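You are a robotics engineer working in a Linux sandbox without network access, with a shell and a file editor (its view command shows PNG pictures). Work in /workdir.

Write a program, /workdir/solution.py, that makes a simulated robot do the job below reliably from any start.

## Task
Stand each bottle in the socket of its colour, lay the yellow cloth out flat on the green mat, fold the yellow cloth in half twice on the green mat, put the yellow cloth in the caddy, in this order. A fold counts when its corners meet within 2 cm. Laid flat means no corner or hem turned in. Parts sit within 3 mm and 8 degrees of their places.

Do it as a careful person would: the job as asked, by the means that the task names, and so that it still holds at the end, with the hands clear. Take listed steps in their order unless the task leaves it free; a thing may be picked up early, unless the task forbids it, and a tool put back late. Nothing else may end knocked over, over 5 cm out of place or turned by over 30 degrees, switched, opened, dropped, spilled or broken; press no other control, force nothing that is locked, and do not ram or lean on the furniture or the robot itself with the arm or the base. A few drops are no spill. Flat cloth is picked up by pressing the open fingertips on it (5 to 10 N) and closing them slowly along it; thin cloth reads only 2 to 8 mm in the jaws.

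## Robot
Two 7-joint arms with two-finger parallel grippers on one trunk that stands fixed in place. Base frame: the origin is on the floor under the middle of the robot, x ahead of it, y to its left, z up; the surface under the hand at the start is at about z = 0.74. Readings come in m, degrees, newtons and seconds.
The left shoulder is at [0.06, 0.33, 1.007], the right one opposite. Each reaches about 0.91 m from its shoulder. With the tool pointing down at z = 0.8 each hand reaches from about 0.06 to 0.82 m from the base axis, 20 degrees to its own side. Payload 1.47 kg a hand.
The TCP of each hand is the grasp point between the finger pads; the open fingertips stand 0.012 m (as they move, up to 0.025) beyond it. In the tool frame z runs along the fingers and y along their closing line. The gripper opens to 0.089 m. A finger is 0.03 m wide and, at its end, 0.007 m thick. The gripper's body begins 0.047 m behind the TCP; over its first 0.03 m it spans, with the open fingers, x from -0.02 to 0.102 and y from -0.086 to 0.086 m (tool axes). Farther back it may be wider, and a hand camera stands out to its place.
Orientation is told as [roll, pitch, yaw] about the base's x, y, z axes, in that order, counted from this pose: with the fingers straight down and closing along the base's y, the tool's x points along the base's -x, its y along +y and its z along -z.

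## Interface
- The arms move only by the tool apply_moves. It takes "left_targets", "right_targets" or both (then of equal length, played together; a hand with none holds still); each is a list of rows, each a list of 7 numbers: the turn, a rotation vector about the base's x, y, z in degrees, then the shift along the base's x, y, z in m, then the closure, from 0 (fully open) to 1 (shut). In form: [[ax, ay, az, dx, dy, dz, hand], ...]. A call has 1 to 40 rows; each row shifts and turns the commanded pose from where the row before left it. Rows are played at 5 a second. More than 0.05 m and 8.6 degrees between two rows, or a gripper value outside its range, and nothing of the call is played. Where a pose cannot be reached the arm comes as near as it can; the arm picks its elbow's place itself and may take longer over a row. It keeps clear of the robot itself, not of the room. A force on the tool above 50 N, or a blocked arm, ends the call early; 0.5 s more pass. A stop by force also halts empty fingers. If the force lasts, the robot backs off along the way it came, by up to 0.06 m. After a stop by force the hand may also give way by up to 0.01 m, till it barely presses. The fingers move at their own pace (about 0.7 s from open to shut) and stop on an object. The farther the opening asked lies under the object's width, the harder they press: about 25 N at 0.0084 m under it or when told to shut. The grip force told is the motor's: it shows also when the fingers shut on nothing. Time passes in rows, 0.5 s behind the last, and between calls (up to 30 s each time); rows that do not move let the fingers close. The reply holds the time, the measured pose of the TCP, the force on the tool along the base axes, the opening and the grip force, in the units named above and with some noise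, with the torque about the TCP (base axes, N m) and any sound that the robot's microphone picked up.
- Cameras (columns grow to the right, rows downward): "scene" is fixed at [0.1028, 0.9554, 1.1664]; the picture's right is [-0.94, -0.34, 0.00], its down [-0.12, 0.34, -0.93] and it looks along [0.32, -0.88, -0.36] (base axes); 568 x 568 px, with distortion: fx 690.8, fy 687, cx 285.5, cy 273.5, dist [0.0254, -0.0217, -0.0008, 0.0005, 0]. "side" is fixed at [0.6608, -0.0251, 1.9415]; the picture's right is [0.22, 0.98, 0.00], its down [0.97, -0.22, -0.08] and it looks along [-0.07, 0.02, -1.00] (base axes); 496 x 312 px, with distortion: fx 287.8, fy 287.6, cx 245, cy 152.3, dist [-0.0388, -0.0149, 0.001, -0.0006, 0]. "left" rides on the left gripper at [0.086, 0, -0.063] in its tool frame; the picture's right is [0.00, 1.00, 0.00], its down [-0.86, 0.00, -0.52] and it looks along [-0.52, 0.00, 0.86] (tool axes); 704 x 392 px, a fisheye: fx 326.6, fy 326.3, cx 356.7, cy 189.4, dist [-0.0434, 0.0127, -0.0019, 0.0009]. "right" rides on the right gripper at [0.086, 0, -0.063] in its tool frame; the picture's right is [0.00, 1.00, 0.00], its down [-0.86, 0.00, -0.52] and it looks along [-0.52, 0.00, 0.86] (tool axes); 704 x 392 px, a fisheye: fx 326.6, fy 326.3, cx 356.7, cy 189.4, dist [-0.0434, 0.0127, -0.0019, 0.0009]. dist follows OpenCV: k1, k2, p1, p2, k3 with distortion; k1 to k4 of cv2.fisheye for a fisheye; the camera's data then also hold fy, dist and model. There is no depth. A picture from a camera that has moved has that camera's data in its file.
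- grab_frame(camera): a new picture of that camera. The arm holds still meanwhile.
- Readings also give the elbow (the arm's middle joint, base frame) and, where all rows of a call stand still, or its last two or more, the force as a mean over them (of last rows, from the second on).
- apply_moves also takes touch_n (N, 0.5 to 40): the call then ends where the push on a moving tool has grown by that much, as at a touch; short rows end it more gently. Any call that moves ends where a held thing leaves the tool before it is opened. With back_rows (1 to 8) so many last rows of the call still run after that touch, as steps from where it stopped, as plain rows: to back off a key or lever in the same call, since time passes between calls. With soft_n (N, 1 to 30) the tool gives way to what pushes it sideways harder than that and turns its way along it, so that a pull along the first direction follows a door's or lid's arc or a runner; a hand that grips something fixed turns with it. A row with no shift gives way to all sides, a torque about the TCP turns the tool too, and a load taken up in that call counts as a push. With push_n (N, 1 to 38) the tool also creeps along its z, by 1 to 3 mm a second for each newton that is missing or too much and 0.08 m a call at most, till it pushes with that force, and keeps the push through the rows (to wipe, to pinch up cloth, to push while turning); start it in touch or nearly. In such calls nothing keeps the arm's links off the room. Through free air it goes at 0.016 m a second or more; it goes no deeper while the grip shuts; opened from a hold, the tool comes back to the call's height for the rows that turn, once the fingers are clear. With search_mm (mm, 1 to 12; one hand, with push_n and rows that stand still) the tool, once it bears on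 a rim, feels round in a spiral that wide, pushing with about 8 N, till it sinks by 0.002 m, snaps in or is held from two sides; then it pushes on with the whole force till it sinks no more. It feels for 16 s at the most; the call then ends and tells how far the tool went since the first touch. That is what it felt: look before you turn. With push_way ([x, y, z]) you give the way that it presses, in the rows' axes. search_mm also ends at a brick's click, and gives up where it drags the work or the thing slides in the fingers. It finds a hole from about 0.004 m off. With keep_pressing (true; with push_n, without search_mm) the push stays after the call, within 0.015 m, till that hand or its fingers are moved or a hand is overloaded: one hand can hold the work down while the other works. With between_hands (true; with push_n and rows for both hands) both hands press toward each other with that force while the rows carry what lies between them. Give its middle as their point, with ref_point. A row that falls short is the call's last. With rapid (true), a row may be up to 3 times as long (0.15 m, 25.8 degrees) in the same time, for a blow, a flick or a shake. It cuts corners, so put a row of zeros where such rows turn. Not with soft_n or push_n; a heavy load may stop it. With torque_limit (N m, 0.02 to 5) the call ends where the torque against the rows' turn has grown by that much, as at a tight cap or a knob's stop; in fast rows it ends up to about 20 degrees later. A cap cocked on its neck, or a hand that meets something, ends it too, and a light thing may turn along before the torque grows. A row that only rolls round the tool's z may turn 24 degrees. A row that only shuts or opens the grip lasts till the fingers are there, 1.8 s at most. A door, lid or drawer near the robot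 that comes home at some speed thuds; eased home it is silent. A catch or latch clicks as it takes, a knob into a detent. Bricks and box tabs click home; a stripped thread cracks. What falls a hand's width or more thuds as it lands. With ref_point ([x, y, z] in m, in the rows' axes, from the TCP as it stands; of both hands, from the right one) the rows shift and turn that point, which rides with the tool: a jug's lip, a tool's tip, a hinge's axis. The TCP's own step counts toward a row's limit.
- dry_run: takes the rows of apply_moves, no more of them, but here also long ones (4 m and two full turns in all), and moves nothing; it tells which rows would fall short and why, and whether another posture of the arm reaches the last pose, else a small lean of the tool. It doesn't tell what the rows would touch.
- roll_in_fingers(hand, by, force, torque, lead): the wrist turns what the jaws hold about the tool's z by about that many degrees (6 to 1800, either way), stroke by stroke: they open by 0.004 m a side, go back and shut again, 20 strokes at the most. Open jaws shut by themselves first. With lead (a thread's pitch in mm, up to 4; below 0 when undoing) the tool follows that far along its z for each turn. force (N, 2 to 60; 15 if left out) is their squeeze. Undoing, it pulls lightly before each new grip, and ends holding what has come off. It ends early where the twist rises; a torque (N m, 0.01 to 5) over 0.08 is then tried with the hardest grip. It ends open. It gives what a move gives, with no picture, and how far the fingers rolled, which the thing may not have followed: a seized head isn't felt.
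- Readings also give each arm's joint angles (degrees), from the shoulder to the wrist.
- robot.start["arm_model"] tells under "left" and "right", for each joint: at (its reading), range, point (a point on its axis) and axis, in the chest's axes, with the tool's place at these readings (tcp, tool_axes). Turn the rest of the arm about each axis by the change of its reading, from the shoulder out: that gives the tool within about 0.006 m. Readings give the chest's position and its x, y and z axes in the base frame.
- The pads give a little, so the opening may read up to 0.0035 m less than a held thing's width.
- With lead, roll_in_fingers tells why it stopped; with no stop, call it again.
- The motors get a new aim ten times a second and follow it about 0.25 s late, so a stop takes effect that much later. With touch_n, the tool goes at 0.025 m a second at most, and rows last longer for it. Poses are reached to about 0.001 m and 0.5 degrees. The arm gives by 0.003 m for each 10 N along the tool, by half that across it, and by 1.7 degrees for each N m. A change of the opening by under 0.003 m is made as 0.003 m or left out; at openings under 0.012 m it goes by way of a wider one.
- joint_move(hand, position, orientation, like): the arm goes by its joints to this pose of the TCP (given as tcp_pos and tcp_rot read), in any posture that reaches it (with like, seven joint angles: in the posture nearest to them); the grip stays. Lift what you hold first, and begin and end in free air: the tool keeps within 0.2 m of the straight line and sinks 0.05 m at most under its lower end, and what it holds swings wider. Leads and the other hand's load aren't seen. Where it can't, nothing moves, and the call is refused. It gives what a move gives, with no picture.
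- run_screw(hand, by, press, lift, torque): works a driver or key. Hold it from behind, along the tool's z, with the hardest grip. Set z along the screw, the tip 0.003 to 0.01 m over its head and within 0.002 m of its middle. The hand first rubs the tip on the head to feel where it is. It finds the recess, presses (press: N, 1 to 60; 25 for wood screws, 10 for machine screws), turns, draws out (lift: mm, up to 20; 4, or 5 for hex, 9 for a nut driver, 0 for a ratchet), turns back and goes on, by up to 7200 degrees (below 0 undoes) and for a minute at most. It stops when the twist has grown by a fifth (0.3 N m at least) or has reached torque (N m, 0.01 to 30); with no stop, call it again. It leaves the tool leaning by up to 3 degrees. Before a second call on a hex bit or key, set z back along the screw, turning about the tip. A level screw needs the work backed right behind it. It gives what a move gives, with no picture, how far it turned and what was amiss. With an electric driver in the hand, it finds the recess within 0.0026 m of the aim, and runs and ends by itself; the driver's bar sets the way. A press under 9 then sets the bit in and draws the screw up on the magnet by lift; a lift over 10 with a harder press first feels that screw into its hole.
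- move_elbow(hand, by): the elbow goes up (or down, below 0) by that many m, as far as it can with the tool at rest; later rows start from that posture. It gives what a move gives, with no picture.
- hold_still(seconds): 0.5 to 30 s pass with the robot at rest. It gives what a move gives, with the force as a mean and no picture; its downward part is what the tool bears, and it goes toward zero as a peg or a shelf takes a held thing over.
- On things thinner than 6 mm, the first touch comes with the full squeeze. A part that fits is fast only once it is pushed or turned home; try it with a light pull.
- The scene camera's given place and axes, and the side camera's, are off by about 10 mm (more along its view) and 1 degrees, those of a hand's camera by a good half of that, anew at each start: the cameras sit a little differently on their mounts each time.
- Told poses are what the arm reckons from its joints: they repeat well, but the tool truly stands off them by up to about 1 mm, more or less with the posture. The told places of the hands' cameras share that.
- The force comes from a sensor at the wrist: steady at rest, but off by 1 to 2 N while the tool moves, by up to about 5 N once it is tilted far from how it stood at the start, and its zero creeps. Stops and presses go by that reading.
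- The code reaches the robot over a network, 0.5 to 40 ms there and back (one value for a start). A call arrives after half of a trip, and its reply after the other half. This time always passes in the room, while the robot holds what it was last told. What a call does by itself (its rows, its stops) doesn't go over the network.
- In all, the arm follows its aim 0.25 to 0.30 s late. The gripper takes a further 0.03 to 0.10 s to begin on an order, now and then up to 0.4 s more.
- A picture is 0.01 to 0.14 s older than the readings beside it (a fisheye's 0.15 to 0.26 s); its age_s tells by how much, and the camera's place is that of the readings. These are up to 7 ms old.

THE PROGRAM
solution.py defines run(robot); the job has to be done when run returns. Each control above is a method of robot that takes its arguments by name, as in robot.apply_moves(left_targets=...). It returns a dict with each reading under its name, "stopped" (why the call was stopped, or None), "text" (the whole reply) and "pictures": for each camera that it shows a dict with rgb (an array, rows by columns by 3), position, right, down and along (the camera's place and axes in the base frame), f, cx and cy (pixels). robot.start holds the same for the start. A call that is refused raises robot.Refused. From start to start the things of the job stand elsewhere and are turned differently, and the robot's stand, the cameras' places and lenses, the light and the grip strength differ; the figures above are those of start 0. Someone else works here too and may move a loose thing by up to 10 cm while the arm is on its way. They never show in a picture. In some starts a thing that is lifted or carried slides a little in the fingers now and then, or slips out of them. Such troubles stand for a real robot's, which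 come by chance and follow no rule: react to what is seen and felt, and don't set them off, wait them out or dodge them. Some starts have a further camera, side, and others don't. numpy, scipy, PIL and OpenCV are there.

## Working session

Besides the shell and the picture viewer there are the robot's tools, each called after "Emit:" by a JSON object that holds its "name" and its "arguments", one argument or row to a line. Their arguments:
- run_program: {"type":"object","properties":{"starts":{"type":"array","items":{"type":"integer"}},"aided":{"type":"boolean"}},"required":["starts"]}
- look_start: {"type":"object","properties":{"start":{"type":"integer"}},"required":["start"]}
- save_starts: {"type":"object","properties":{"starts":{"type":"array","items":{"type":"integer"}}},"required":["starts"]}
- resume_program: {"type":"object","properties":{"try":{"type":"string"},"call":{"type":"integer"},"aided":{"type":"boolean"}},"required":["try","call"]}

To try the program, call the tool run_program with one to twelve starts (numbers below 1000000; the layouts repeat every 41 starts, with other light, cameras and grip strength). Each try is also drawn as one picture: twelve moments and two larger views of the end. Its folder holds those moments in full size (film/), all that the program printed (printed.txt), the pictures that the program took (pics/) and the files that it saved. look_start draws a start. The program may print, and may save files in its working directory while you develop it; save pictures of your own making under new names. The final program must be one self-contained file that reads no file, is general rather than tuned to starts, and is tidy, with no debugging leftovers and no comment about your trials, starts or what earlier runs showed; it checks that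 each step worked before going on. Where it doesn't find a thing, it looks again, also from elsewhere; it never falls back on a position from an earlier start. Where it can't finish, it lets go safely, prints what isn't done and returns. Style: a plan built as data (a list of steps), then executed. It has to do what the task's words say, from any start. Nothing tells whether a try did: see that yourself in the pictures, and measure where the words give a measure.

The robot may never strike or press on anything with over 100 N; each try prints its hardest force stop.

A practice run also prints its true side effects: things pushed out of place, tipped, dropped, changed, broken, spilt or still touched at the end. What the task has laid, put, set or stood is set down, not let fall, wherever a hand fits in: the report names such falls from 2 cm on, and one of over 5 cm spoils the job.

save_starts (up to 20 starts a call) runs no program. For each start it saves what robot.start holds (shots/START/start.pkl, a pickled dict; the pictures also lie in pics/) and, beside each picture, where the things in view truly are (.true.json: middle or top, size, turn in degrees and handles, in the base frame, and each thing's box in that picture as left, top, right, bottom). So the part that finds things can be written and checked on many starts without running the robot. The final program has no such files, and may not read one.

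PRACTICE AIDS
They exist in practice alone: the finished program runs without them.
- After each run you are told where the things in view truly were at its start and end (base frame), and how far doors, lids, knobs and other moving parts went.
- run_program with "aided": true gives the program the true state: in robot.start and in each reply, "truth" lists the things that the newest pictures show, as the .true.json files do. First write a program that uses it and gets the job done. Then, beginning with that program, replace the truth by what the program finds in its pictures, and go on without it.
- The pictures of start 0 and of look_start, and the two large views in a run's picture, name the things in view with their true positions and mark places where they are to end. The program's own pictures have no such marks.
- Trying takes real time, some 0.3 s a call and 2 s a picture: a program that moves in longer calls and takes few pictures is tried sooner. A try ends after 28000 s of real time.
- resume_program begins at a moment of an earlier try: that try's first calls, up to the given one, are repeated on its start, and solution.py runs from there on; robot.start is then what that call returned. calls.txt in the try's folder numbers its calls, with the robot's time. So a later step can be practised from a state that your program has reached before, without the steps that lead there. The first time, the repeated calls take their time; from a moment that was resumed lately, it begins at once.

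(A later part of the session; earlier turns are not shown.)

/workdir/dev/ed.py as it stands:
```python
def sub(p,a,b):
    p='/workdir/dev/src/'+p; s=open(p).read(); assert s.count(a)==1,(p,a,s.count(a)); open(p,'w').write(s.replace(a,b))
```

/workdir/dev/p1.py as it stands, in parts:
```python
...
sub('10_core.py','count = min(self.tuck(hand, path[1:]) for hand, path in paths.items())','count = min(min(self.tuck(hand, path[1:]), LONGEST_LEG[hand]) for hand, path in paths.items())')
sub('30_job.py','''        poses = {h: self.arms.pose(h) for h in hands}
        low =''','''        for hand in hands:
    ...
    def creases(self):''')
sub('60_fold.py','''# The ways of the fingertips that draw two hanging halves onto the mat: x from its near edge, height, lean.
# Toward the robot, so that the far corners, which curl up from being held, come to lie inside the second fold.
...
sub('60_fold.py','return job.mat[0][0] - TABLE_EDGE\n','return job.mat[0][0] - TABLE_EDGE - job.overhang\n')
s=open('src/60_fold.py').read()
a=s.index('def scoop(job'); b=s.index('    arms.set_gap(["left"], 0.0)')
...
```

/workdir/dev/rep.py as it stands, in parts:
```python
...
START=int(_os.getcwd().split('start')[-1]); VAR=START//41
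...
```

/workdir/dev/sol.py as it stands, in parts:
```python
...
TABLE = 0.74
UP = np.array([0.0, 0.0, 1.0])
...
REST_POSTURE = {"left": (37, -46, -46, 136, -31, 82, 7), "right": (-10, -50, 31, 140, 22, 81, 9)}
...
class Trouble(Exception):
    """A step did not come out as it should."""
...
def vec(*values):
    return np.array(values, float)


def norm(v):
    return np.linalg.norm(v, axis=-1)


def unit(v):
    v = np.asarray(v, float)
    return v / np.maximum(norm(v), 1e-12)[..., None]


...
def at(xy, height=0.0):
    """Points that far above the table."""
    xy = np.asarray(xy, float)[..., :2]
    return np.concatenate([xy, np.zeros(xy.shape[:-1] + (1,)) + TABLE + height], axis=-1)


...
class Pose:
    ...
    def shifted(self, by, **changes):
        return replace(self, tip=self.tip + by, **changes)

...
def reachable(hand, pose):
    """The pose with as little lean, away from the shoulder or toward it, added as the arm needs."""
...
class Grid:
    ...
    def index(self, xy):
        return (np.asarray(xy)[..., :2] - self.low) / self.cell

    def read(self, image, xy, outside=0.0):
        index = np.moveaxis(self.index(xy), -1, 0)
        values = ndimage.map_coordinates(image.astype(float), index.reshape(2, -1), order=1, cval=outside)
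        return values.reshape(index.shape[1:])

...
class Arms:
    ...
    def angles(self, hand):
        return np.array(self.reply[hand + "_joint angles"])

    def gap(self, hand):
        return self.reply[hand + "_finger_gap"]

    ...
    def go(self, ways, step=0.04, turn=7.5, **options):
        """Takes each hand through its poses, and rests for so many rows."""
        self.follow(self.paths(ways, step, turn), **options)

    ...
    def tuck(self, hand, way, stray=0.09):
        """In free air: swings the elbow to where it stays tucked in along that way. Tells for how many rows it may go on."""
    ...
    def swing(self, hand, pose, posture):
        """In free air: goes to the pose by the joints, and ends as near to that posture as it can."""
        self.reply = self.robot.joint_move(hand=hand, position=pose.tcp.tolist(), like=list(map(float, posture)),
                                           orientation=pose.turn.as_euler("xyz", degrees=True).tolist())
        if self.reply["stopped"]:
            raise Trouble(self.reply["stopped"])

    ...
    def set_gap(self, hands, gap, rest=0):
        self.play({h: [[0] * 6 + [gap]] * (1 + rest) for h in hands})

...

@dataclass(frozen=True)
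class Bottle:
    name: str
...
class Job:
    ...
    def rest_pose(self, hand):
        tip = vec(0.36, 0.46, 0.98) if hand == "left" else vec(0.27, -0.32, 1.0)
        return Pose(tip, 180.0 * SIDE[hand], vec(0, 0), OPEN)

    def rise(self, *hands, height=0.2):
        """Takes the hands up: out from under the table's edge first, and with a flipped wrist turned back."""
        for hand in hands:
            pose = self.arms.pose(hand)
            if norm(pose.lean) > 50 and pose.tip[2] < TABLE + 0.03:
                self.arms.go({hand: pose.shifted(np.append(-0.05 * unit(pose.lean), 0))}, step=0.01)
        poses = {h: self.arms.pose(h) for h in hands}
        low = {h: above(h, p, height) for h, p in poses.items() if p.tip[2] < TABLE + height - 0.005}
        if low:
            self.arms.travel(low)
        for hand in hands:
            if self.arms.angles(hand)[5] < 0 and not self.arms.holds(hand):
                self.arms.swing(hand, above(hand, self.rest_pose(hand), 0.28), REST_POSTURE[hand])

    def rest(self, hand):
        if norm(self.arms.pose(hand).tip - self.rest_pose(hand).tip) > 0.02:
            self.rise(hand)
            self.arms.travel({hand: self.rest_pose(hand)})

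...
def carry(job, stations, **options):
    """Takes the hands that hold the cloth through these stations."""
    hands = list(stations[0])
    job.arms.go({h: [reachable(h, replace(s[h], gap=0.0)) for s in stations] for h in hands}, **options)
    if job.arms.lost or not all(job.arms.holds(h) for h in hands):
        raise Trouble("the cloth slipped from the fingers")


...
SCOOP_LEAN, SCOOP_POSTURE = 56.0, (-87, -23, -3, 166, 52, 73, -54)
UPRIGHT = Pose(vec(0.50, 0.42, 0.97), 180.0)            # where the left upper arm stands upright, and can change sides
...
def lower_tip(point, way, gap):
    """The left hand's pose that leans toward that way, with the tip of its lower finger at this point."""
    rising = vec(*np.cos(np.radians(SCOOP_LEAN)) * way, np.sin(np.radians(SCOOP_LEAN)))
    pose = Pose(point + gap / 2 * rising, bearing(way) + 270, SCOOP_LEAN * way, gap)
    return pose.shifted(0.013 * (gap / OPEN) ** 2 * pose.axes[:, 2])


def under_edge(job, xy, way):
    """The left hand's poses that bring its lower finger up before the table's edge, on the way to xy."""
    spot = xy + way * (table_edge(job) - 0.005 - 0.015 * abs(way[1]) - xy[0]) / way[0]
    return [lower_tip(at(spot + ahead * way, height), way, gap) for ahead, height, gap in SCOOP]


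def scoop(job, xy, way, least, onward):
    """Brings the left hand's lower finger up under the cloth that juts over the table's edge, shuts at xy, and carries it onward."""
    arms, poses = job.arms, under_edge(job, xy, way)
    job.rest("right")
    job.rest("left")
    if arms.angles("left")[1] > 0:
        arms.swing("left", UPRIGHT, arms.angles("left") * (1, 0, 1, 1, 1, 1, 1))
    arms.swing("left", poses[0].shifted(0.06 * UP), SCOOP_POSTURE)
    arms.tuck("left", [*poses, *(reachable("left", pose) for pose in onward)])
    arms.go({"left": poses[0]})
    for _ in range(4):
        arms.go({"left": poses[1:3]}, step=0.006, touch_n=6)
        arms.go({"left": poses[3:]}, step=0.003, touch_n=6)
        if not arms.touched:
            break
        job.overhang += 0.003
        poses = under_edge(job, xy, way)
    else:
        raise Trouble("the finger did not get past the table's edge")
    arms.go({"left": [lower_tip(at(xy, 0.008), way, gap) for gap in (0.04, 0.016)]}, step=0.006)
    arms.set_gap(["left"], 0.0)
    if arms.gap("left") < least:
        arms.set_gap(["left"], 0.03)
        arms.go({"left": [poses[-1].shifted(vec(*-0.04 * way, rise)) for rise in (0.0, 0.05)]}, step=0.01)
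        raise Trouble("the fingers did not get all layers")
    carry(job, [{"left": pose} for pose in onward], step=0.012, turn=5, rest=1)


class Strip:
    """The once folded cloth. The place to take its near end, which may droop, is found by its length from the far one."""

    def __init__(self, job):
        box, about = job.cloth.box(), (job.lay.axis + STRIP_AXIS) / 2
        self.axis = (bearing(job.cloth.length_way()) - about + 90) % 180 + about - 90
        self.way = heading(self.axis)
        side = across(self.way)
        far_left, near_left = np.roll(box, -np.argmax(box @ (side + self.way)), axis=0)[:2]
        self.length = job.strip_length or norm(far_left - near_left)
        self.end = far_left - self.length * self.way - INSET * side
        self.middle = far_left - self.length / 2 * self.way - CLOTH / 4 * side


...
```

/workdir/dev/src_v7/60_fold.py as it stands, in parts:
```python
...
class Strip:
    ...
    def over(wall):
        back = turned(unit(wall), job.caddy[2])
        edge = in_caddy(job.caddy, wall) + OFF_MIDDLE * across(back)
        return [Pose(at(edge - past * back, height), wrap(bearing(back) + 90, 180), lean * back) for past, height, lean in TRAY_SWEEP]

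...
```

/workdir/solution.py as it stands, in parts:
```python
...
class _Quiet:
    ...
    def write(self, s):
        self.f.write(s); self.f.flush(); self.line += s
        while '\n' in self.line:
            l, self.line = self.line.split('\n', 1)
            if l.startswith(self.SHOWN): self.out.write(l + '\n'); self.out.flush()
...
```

Emit:
{"name": "run_program", "arguments": {
  "starts": [0],
  "aided": true
}}

```text
start 0: the program ran to its end; ended at 111 s after 65 calls; force stops 0; side effects: none; picture: runs/162_start0/film.png
truly, at the start (base frame, m): bike wash bottle middle [0.401, -0.023, 0.803], turned -105.0 degrees; wet lube bottle middle [0.386, 0.054, 0.799], turned -92.0 degrees; chain cleaner bottle middle [0.39, 0.129, 0.798], turned -79.0 degrees; dry lube bottle middle [0.491, 0.14, 0.799], turned -65.0 degrees; frame polish bottle middle [0.491, 0.067, 0.794], turned -65.0 degrees; tyre sealant bottle middle [0.506, -0.011, 0.801], turned -65.0 degrees; yellow cloth middle [0.545, 0.326, 0.759], its own corners [[0.568, 0.193, 0.742], [0.572, 0.33, 0.741], [0.435, 0.42, 0.741], [0.656, 0.359, 0.741]], 32% lying open; green mat top [0.61, 0.125, 0.74], turned -90.0 degrees; caddy top [0.451, 0.058, 0.744], turned -85.0 degrees; folded red jersey middle [0.505, -0.374, 0.771], turned -89.0 degrees; folded red jersey middle [0.515, -0.37, 0.75], turned -91.0 degrees; care caddy middle [0.489, 0.027, 0.755], turned -85.0 degrees; red junior jersey middle [0.823, 0.35, 0.772], its own corners (two of the hem, then the upper outer ends) [[0.744, 0.345, 0.741], [0.816, 0.354, 0.741], [0.872, 0.251, 0.741], [0.768, 0.427, 0.741]], the middle of its top edge [0.907, 0.327, 0.745], 21% lying open
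truly, at the end (base frame, m): bike wash bottle middle [0.401, -0.023, 0.803], turned -105.0 degrees; wet lube bottle middle [0.386, 0.054, 0.799], turned -92.0 degrees; chain cleaner bottle middle [0.39, 0.129, 0.798], turned -79.0 degrees; dry lube bottle middle [0.491, 0.14, 0.799], turned -65.0 degrees; frame polish bottle middle [0.491, 0.067, 0.794], turned -65.0 degrees; tyre sealant bottle middle [0.506, -0.011, 0.801], turned -65.0 degrees; yellow cloth middle [0.545, 0.326, 0.759], its own corners [[0.568, 0.193, 0.742], [0.572, 0.33, 0.741], [0.435, 0.42, 0.741], [0.656, 0.359, 0.741]], 32% lying open; green mat top [0.61, 0.125, 0.74], turned -90.0 degrees; caddy top [0.451, 0.058, 0.744], turned -85.0 degrees; folded red jersey middle [0.505, -0.374, 0.771], turned -89.0 degrees; folded red jersey middle [0.515, -0.37, 0.75], turned -91.0 degrees; new bearing middle [0.638, 0.613, 0.762], turned -90.0 degrees
# up [-112.3   18.3  108.1  116.8  -18.3   70.2    3. ] 24.1
# mirrored [-134.4   53.1  130.6  135.1  -37.3   86.7   13.3] 25.6
# up [-112.1   18.2  108.1  116.8  -18.5   70.4    3.3] 27.1
# sc [-91.1 -22.  -12.7 162.7  40.2  79.4 -56.2] 30.2 Pose(tip=array([0.1986, 0.5089, 0.876 ]), yaw=np.float64(247.94048690910245), lean=array([ 52.0328, -20.7039]), gap=0.089) Pose(tip=array([0.1984, 0.5087, 0.8156]), yaw=248.0, lean=array([ 51.9223, -20.978 ]), gap=0.074)
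# up [-112.3   18.1  108.1  116.9  -18.2   70.1    3. ] 66.2
# mirrored [-117.9   70.6  127.9  133.   -49.3  101.1   26.1] 67.9
# up [-112.3   18.3  108.2  116.9  -18.5   70.2    3.2] 69.7
# sc [-78.4 -22.1  -0.3 164.2  60.2  69.7 -49.8] 72.6 Pose(tip=array([0.2983, 0.5088, 0.8758]), yaw=np.float64(248.05328294283765), lean=array([ 51.9904, -21.0764]), gap=0.089) Pose(tip=array([0.2984, 0.5087, 0.8156]), yaw=248.0, lean=array([ 51.9223, -20.978 ]), gap=0.074)
# up [-143.7    7.   134.2  117.6   -5.5   67.5   -7.2] 86.7
# mirrored [-152.6   40.7  140.2  136.9  -25.2   77.5    1. ] 88.1
# up [-138.4    7.7  129.3  117.6   -6.4   67.4   -6.4] 89.5
# sc [-84.6 -23.2  -7.  164.6  49.9  74.7 -52.4] 93.0 Pose(tip=array([0.2485, 0.5087, 0.8756]), yaw=np.float64(248.2), lean=array([ 52.0881, -20.8337]), gap=0.089) Pose(tip=array([0.2484, 0.5087, 0.8156]), yaw=248.0, lean=array([ 51.9223, -20.978 ]), gap=0.074)
```

```bash
cd /workdir; sed -n 8,60p runs/162_start0/log.txt | cut -c1-200
```

```text
   . tuck left [41.0, -7.0, -22.0, 120.0, -3.0, 67.0, -160.0] [113.0, -48.0, -72.0, 116.0, -45.0, 85.0, -126.0] [[0.19, 0.5, 1.21], [0.14, 0.46, 1.28]] t14.9 r4 
   . n24 t20.3 r5 l[0.3609, 0.46, 0.9808] y180 l[0.0, 0.0] F[0.0, 0.0, 0.2] g88.9 b[0.38 1.29] p[0.38 1.29] 
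# up [-112.3   18.3  108.1  116.8  -18.3   70.2    3. ] 24.1
# mirrored [-134.4   53.1  130.6  135.1  -37.3   86.7   13.3] 25.6
# up [-112.1   18.2  108.1  116.8  -18.5   70.4    3.3] 27.1
# sc [-91.1 -22.  -12.7 162.7  40.2  79.4 -56.2] 30.2 Pose(tip=array([0.1986, 0.5089, 0.876 ]), yaw=np.float64(247.94048690910245), lean=array([ 52.0328, -20.7039]), gap=0.089) Pose(tip=array([0.1984,
   . tuck left [-91.0, -22.0, -13.0, 163.0, 40.0, 79.0, -56.0] [-168.0, -43.0, 62.0, 159.0, 58.0, 111.0, -79.0] [[0.25, 0.34, 1.24], [0.32, 0.37, 1.18]] t32.6 r3 
   . n1 t33.4 r1 l[0.1983, 0.5085, 0.9079] y248 l[52.0, -21.0] F[-0.3, -0.3, -0.3] g88.9 b[0.35 1.19] p[0.36 1.18] 
   . tuck left [-161.0, -43.0, 52.0, 157.0, 54.0, 113.0, -74.0] [-155.0, -38.0, 46.0, 158.0, 53.0, 108.0, -71.0] [[0.21, 0.3, 1.26], [0.29, 0.34, 1.22]] t34.4 r1 
   . n1 t35.5 r1 l[0.1987, 0.5083, 0.9394] y248 l[52.0, -21.0] F[-0.1, 0.1, 0.0] g88.9 b[0.33 1.21] p[0.33 1.21] 
   . tuck left [-153.0, -42.0, 42.0, 155.0, 51.0, 114.0, -68.0] [-1.0, 68.0, -121.0, 151.0, 55.0, 140.0, -88.0] [[0.32, 0.38, 1.14], [0.35, 0.43, 1.07]] t39.8 r4 
   . n1 t40.5 r2 l[0.2123, 0.5035, 0.9434] y242 l[47.0, -19.0] F[-0.2, -0.2, -0.1] g88.9 b[0.4  1.05] p[0.4  1.05] 
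   . n1 t41.6 r1 l[0.2264, 0.5002, 0.9467] y236 l[43.0, -17.0] F[-0.2, -1.0, 0.2] g88.9 b[0.37 1.03] p[0.38 1.03] 
   . n1 t42.6 r1 l[0.2401, 0.4954, 0.9496] y231 l[39.0, -15.0] F[0.0, -0.3, -0.1] g88.9 b[0.35 1.01] p[0.35 1.01] 
   . n1 t43.6 r1 l[0.2531, 0.4925, 0.9532] y225 l[35.0, -14.0] F[-0.3, -0.3, 0.1] g88.9 b[0.33 0.99] p[0.33 0.99] 
   . tuck left [19.0, 88.0, -137.0, 153.0, 62.0, 143.0, -86.0] [28.0, 81.0, -138.0, 154.0, 62.0, 133.0, -80.0] [[0.33, 0.23, 1.09], [0.37, 0.29, 1.03]] t44.8 r1 
   . n1 t45.7 r1 l[0.2667, 0.488, 0.9569] y219 l[30.0, -12.0] F[-0.3, -0.2, -0.1] g88.9 b[0.26 1.01] p[0.27 1.01] 
   . tuck left [32.0, 85.0, -139.0, 153.0, 63.0, 133.0, -80.0] [101.0, 53.0, -172.0, 160.0, 39.0, 80.0, -45.0] [[0.03, 0.13, 1.23], [0.12, 0.11, 1.22]] t48.0 r2 
   . n1 t48.8 r1 l[0.2802, 0.4836, 0.9601] y214 l[26.0, -10.0] F[-0.4, -0.3, 0.4] g88.9 b[0.09 1.2 ] p[0.1  1.21] 
   . tuck left [100.0, 54.0, -165.0, 158.0, 40.0, 80.0, -46.0] [110.0, 53.0, -172.0, 159.0, 35.0, 75.0, -41.0] [[-0.0, 0.14, 1.23], [0.08, 0.1, 1.22]] t49.9 r1 
   . n1 t50.7 r1 l[0.294, 0.4792, 0.9635] y208 l[22.0, -8.0] F[-0.5, -0.2, 0.1] g88.9 b[0.09 1.21] p[0.1  1.21] 
   . tuck left [108.0, 53.0, -165.0, 156.0, 36.0, 76.0, -43.0] [118.0, 51.0, -172.0, 157.0, 30.0, 72.0, -38.0] [[-0.03, 0.15, 1.23], [0.05, 0.1, 1.22]] t51.8 r1 
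   . n1 t52.6 r1 l[0.3079, 0.4752, 0.9669] y203 l[17.0, -7.0] F[-0.3, -0.2, 0.0] g88.9 b[0.1  1.22] p[0.1  1.22] 
   . tuck left [116.0, 49.0, -165.0, 153.0, 31.0, 72.0, -40.0] [125.0, 48.0, -172.0, 154.0, 25.0, 69.0, -34.0] [[-0.04, 0.18, 1.24], [0.03, 0.11, 1.23]] t53.7 r2 
   . n1 t54.5 r1 l[0.3221, 0.4712, 0.9704] y197 l[13.0, -5.0] F[-0.2, -0.2, 0.0] g88.9 b[0.11 1.23] p[0.12 1.24] 
   . tuck left [123.0, 46.0, -165.0, 150.0, 25.0, 70.0, -36.0] [131.0, 44.0, -171.0, 151.0, 20.0, 68.0, -32.0] [[-0.04, 0.2, 1.25], [0.02, 0.13, 1.24]] t55.5 r1 
   . n1 t56.3 r1 l[0.3358, 0.4675, 0.9736] y191 l[8.0, -3.0] F[-0.6, -0.1, 0.0] g88.9 b[0.13 1.25] p[0.14 1.25] 
   . tuck left [129.0, 41.0, -165.0, 146.0, 19.0, 69.0, -34.0] [136.0, 40.0, -170.0, 147.0, 14.0, 68.0, -30.0] [[-0.04, 0.22, 1.27], [0.01, 0.15, 1.26]] t57.3 r1 
   . n1 t58.1 r1 l[0.3494, 0.4627, 0.9769] y185 l[4.0, -1.0] F[0.0, -0.3, 0.0] g88.9 b[0.15 1.26] p[0.16 1.26] 
   . tuck left [134.0, 36.0, -164.0, 142.0, 13.0, 70.0, -32.0] [141.0, 35.0, -170.0, 143.0, 10.0, 69.0, -29.0] [[-0.03, 0.24, 1.28], [0.02, 0.16, 1.27]] t59.1 r1 
   . n1 t59.9 r1 l[0.3635, 0.4589, 0.9799] y180 l[0.0, 0.0] F[-0.6, -0.3, 0.4] g88.9 b[0.17 1.27] p[0.17 1.28] 
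# up [-112.3   18.1  108.1  116.9  -18.2   70.1    3. ] 66.2
# mirrored [-117.9   70.6  127.9  133.   -49.3  101.1   26.1] 67.9
# up [-112.3   18.3  108.2  116.9  -18.5   70.2    3.2] 69.7
# sc [-78.4 -22.1  -0.3 164.2  60.2  69.7 -49.8] 72.6 Pose(tip=array([0.2983, 0.5088, 0.8758]), yaw=np.float64(248.05328294283765), lean=array([ 51.9904, -21.0764]), gap=0.089) Pose(tip=array([0.2984,
   . tuck left [-78.0, -22.0, -0.0, 164.0, 60.0, 70.0, -50.0] [-10.0, -87.0, -92.0, 167.0, -43.0, 52.0, 26.0] [[-0.24, 0.33, 1.02], [-0.23, 0.34, 1.12]] t75.5 r5 
   . n1 t76.3 r1 l[0.2981, 0.5082, 0.9077] y248 l[52.0, -21.0] F[-0.3, -0.2, -0.1] g88.9 b[0.32 1.11] p[0.32 1.11] 
   . n1 t77.2 r1 l[0.298, 0.5082, 0.9402] y248 l[52.0, -21.0] F[-0.2, -0.6, 0.3] g88.9 b[0.31 1.11] p[0.32 1.1 ] 
   . n3 t78.6 r2 l[0.3136, 0.497, 0.95] y231 l[39.0, -16.0] F[-0.2, -0.2, -0.1] g88.9 b[0.35 1.13] p[0.35 1.14] 
   . tuck left [3.0, -86.0, -62.0, 162.0, -37.0, 61.0, 32.0] [6.0, -92.0, -64.0, 161.0, -42.0, 65.0, 37.0] [[-0.23, 0.41, 1.02], [-0.23, 0.37, 1.1]] t79.7 r2 
   . n9 t82.1 r3 l[0.3604, 0.4604, 0.9799] y180 l[0.0, 0.0] F[-0.7, 0.3, 0.1] g88.9 b[0.45 1.26] p[0.45 1.26] 
# up [-143.7    7.   134.2  117.6   -5.5   67.5   -7.2] 86.7
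# mirrored [-152.6   40.7  140.2  136.9  -25.2   77.5    1. ] 88.1
# up [-138.4    7.7  129.3  117.6   -6.4   67.4   -6.4] 89.5
# sc [-84.6 -23.2  -7.  164.6  49.9  74.7 -52.4] 93.0 Pose(tip=array([0.2485, 0.5087, 0.8756]), yaw=np.float64(248.2), lean=array([ 52.0881, -20.8337]), gap=0.089) Pose(tip=array([0.2484, 0.5087, 0.81
   . tuck left [-85.0, -23.0, -7.0, 165.0, 50.0, 75.0, -52.0] [-167.0, -65.0, 68.0, 160.0, 72.0, 128.0, -77.0] [[0.32, 0.32, 1.15], [0.37, 0.35, 1.07]] t95.5 r4 
   . n1 t96.2 r1 l[0.2481, 0.5087, 0.9082] y248 l[52.0, -21.0] F[-0.3, -0.3, 0.1] g88.9 b[0.34 1.1 ] p[0.35 1.08] 
   . tuck left [-163.0, -61.0, 59.0, 158.0, 67.0, 127.0, -72.0] [-167.0, -68.0, 62.0, 157.0, 69.0, 134.0, -75.0] [[0.33, 0.32, 1.14], [0.37, 0.36, 1.06]] t97.3 r1 
   . n1 t98.1 r1 l[0.2479, 0.5086, 0.9404] y248 l[52.0, -21.0] F[-0.4, -0.3, 0.2] g88.9 b[0.34 1.1 ] p[0.36 1.07] 
   . tuck left [-163.0, -63.0, 54.0, 155.0, 64.0, 133.0, -70.0] [-168.0, -70.0, 56.0, 155.0, 65.0, 139.0, -74.0] [[0.33, 0.32, 1.14], [0.37, 0.37, 1.06]] t99.2 r1 
   . n1 t100.0 r1 l[0.2573, 0.5045, 0.944] y242 l[47.0, -19.0] F[-0.2, -0.1, 0.2] g88.9 b[0.33 1.06] p[0.34 1.04] 
   . tuck left [-161.0, -72.0, 51.0, 155.0, 66.0, 136.0, -72.0] [-161.0, -72.0, 51.0, 155.0, 66.0, 136.0, -72.0] [[0.33, 0.28, 1.13], [0.37, 0.33, 1.06]] t101.0 r1 
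   . n1 t101.8 r1 l[0.2669, 0.5004, 0.9478] y237 l[43.0, -18.0] F[-0.2, -0.2, 0.2] g88.9 b[0.29 1.06] p[0.31 1.04] 
```

```bash
cd /workdir/dev; cat > p2.py <<'E'
from ed import sub
sub('30_job.py','''        """Takes the hands up: out from under the table's edge first, and with a flipped wrist turned back."""
        for hand in hands:
            pose = self.arms.pose(hand)
            if norm(pose.lean) > 50 and pose.tip[2] < TABLE + 0.03:
                self.arms.go({hand: pose.shifted(np.append(-0.05 * unit(pose.lean), 0))}, step=0.01)
''','''        """Takes the hands up, and turns a wrist back that has flipped over."""
''')
s=open('src/60_fold.py').read()
a=s.index('def scoop(job'); b=s.index('class Strip:')
s=s[:a]+'''def take_from_below(job, xy, way, least):
    """Feels the lower finger up past the table's edge, and shuts the hand on the cloth at xy."""
    arms = job.arms
    for _ in range(4):
        poses = under_edge(job, xy, way)
        arms.go({"left": poses[1:3]}, step=0.006, touch_n=6)
        arms.go({"left": poses[3:]}, step=0.003, touch_n=6)
        if not arms.touched:
            break
        job.overhang += 0.003
    else:
        raise Trouble("the finger did not get past the table's edge")
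    arms.go({"left": [lower_tip(at(xy, 0.008), way, gap) for gap in (0.04, 0.016)]}, step=0.006)
    arms.set_gap(["left"], 0.0)
    if arms.gap("left") < least:
        arms.set_gap(["left"], 0.03)
        raise Trouble("the fingers did not get all layers")


def scoop(job, xy, way, least, onward):
    """Takes the cloth that juts over the table's edge between the left hand's fingers, and carries it onward."""
    arms, poses = job.arms, under_edge(job, xy, way)
    ready = poses[0].shifted(0.06 * UP)
    job.rest("right")
    job.rest("left")
    if arms.angles("left")[1] > 0:
        arms.swing("left", UPRIGHT, arms.angles("left") * (1, 0, 1, 1, 1, 1, 1))
    arms.swing("left", ready, SCOOP_POSTURE)
    arms.tuck("left", [*poses, *(reachable("left", pose) for pose in onward)])
    try:
        arms.go({"left": poses[0]})
        take_from_below(job, xy, way, least)
    except Trouble:
        pose = arms.pose("left")
        arms.go({"left": [replace(pose, tip=vec(*ready.tip[:2], pose.tip[2])), ready]}, step=0.01)
        arms.swing("left", job.rest_pose("left"), REST_POSTURE["left"])
        raise
    carry(job, [{"left": pose} for pose in onward], step=0.012, turn=5, rest=1)


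'''+s[b:]
open('src/60_fold.py','w').write(s)
sub('60_fold.py','''@dataclass(frozen=True)
class Lay''','''@dataclass(frozen=True)
class Lay''')
E
python3 p2.py
cat > ab.py <<'E'
_bh=between_hands
def between_hands(yaws,x,y,span,height,turn=0,roll=0,lean=0):
    if turn==45 and START%2: lean+=15
    return _bh(yaws,x,y,span,height,turn,roll,lean)
E
./mk.sh dev/rep.py dev/lim.py dev/ab.py; python3 -c "import ast;ast.parse(open('../solution.py').read())"; python3 - <<'E'
import sol,dis,builtins,types
def walk(c):
    for i in dis.get_instructions(c):
        if i.opname=='LOAD_GLOBAL' and not hasattr(sol,i.argval) and not hasattr(builtins,i.argval): print('undefined',i.argval,c.co_name)
    for k in c.co_consts:
        if isinstance(k,types.CodeType): walk(k)
walk(compile(open('sol.py').read(),'s','exec'))
E
cat sm.py | head -30; grep -c . ../runs/161_start216/log.txt; for s in 216 227 205 221; do grep "^# look" ../runs/161_start$s/log.txt | awk '{print $4,$NF}' | tr '\n' ';'; echo; done
```

```text
# sm.py RUNPREFIX [starts]: compact story of runs
import sys,glob,re
for r in sorted(glob.glob('/workdir/runs/%s_start*'%sys.argv[1])):
    if sys.argv[2:] and r.split('start')[1] not in sys.argv[2:]: continue
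    o=[]
    for l in open(r+'/log.txt'):
        l=l.strip()
        m=re.match(r'# look (\d+)\+* (\S+) A(\S+)(.*) t(\d+)',l)
        if m:
            n,s,A,x,t=m.groups(); g=lambda p:(re.search(p,x) or [0,''])[1]
            if s.startswith('spread'): o.append('sp%s'%A[-2:] if A<'1' else 'spF')
            elif s=='fold_first': o.append('\n  F1@%s[%s f%s d%s]'%(n,g(r'box ([\d ]+) f'),g(r' f(\d+)'),g(r' d ([\d ]+) xy')))
            elif s in('present_strip','bend_corner'): o.append('%s[r%s d%s]'%(s[0].upper(),g(r' r(-?\d+)'),g(r' d ([\d ]+) xy')))
            elif s in('slide_to_edge','slide_onto_mat'): o.append('%s[D%s]'%(s[-3:],g(r' D(\d+)')))
            elif s in('fold_second','even_out','stow','put_caddy_back'):
                b=g(r'box ([\d ]+) f').split() or ['','']
                o.append('%s@%s[%s-%s f%s c%s D%s]'%({'fold_second':'F2','even_out':'E','stow':'STOW','put_caddy_back':'BACK'}[s],n,b[0],b[-1],g(r' f(\d+)'),g(r' c(\d+)'),g(r' D(\d+)') or '/'+g(r' d ([\d ]+) xy')))
            elif s=='unfold' or s=='shake_out': o.append('%s%s'%('sh',A[-2:]))
            else: o.append({'pull_square':'sq','iron':'ir','draw':'dr','stand_bottle':'B','make_room':'room'}.get(s,s))
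        elif l.startswith('# TROUBLE'): o.append('!(%s)'%l[10:60])
        elif l.startswith('# pinched') and 'from 50' in l or l.startswith('# pinched') and len(l.split())==5: o.append('p'+l.split()[2])
        elif l.startswith('# shut'): o.append('g'+l.split()[2])
        elif l.startswith('== unfold'): o.append('\n  UNF t%s'%l.split()[-1].split('.')[0])
        elif l.startswith('Looking again'): o.append('!LA(%s)'%l[15:55])
        elif l.startswith('# real'): o.append('t%s %s'%(t,l[2:]))
        elif l.startswith('Not done: put the caddy'): o.append('NOTDONE')
    print(r.split('start')[1],' '.join(o))
338
stand_bottle t243;make_room t278;spread(2,3) t323;draw t344;iron t364;pull_square t376;fold_first t404;present_strip t429;fold_second t491;slide_onto_mat t513;slide_to_edge t548;stow t625;put_caddy_back t660;
stand_bottle t257;make_room t291;spread(3,2) t346;draw t365;iron t386;iron t405;draw t427;fold_first t460;present_strip t482;fold_second t550;slide_to_edge t585;stow t663;put_caddy_back t687;
stand_bottle t251;make_room t286;spread(2,0) t332;spread(1,0) t371;spread(2,3) t406;draw t423;iron t467;pull_square t490;fold_first t531;present_strip t540;present_strip t568;fold_second t614;slide_to_edge t644;stow t688;slide_to_edge t706;stow t774;put_caddy_back t800;
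stand_bottle t262;spread(3,2) t324;draw t349;iron t385;fold_first t423;present_strip t445;fold_second t508;slide_to_edge t546;slide_to_edge t568;stow t642;
```

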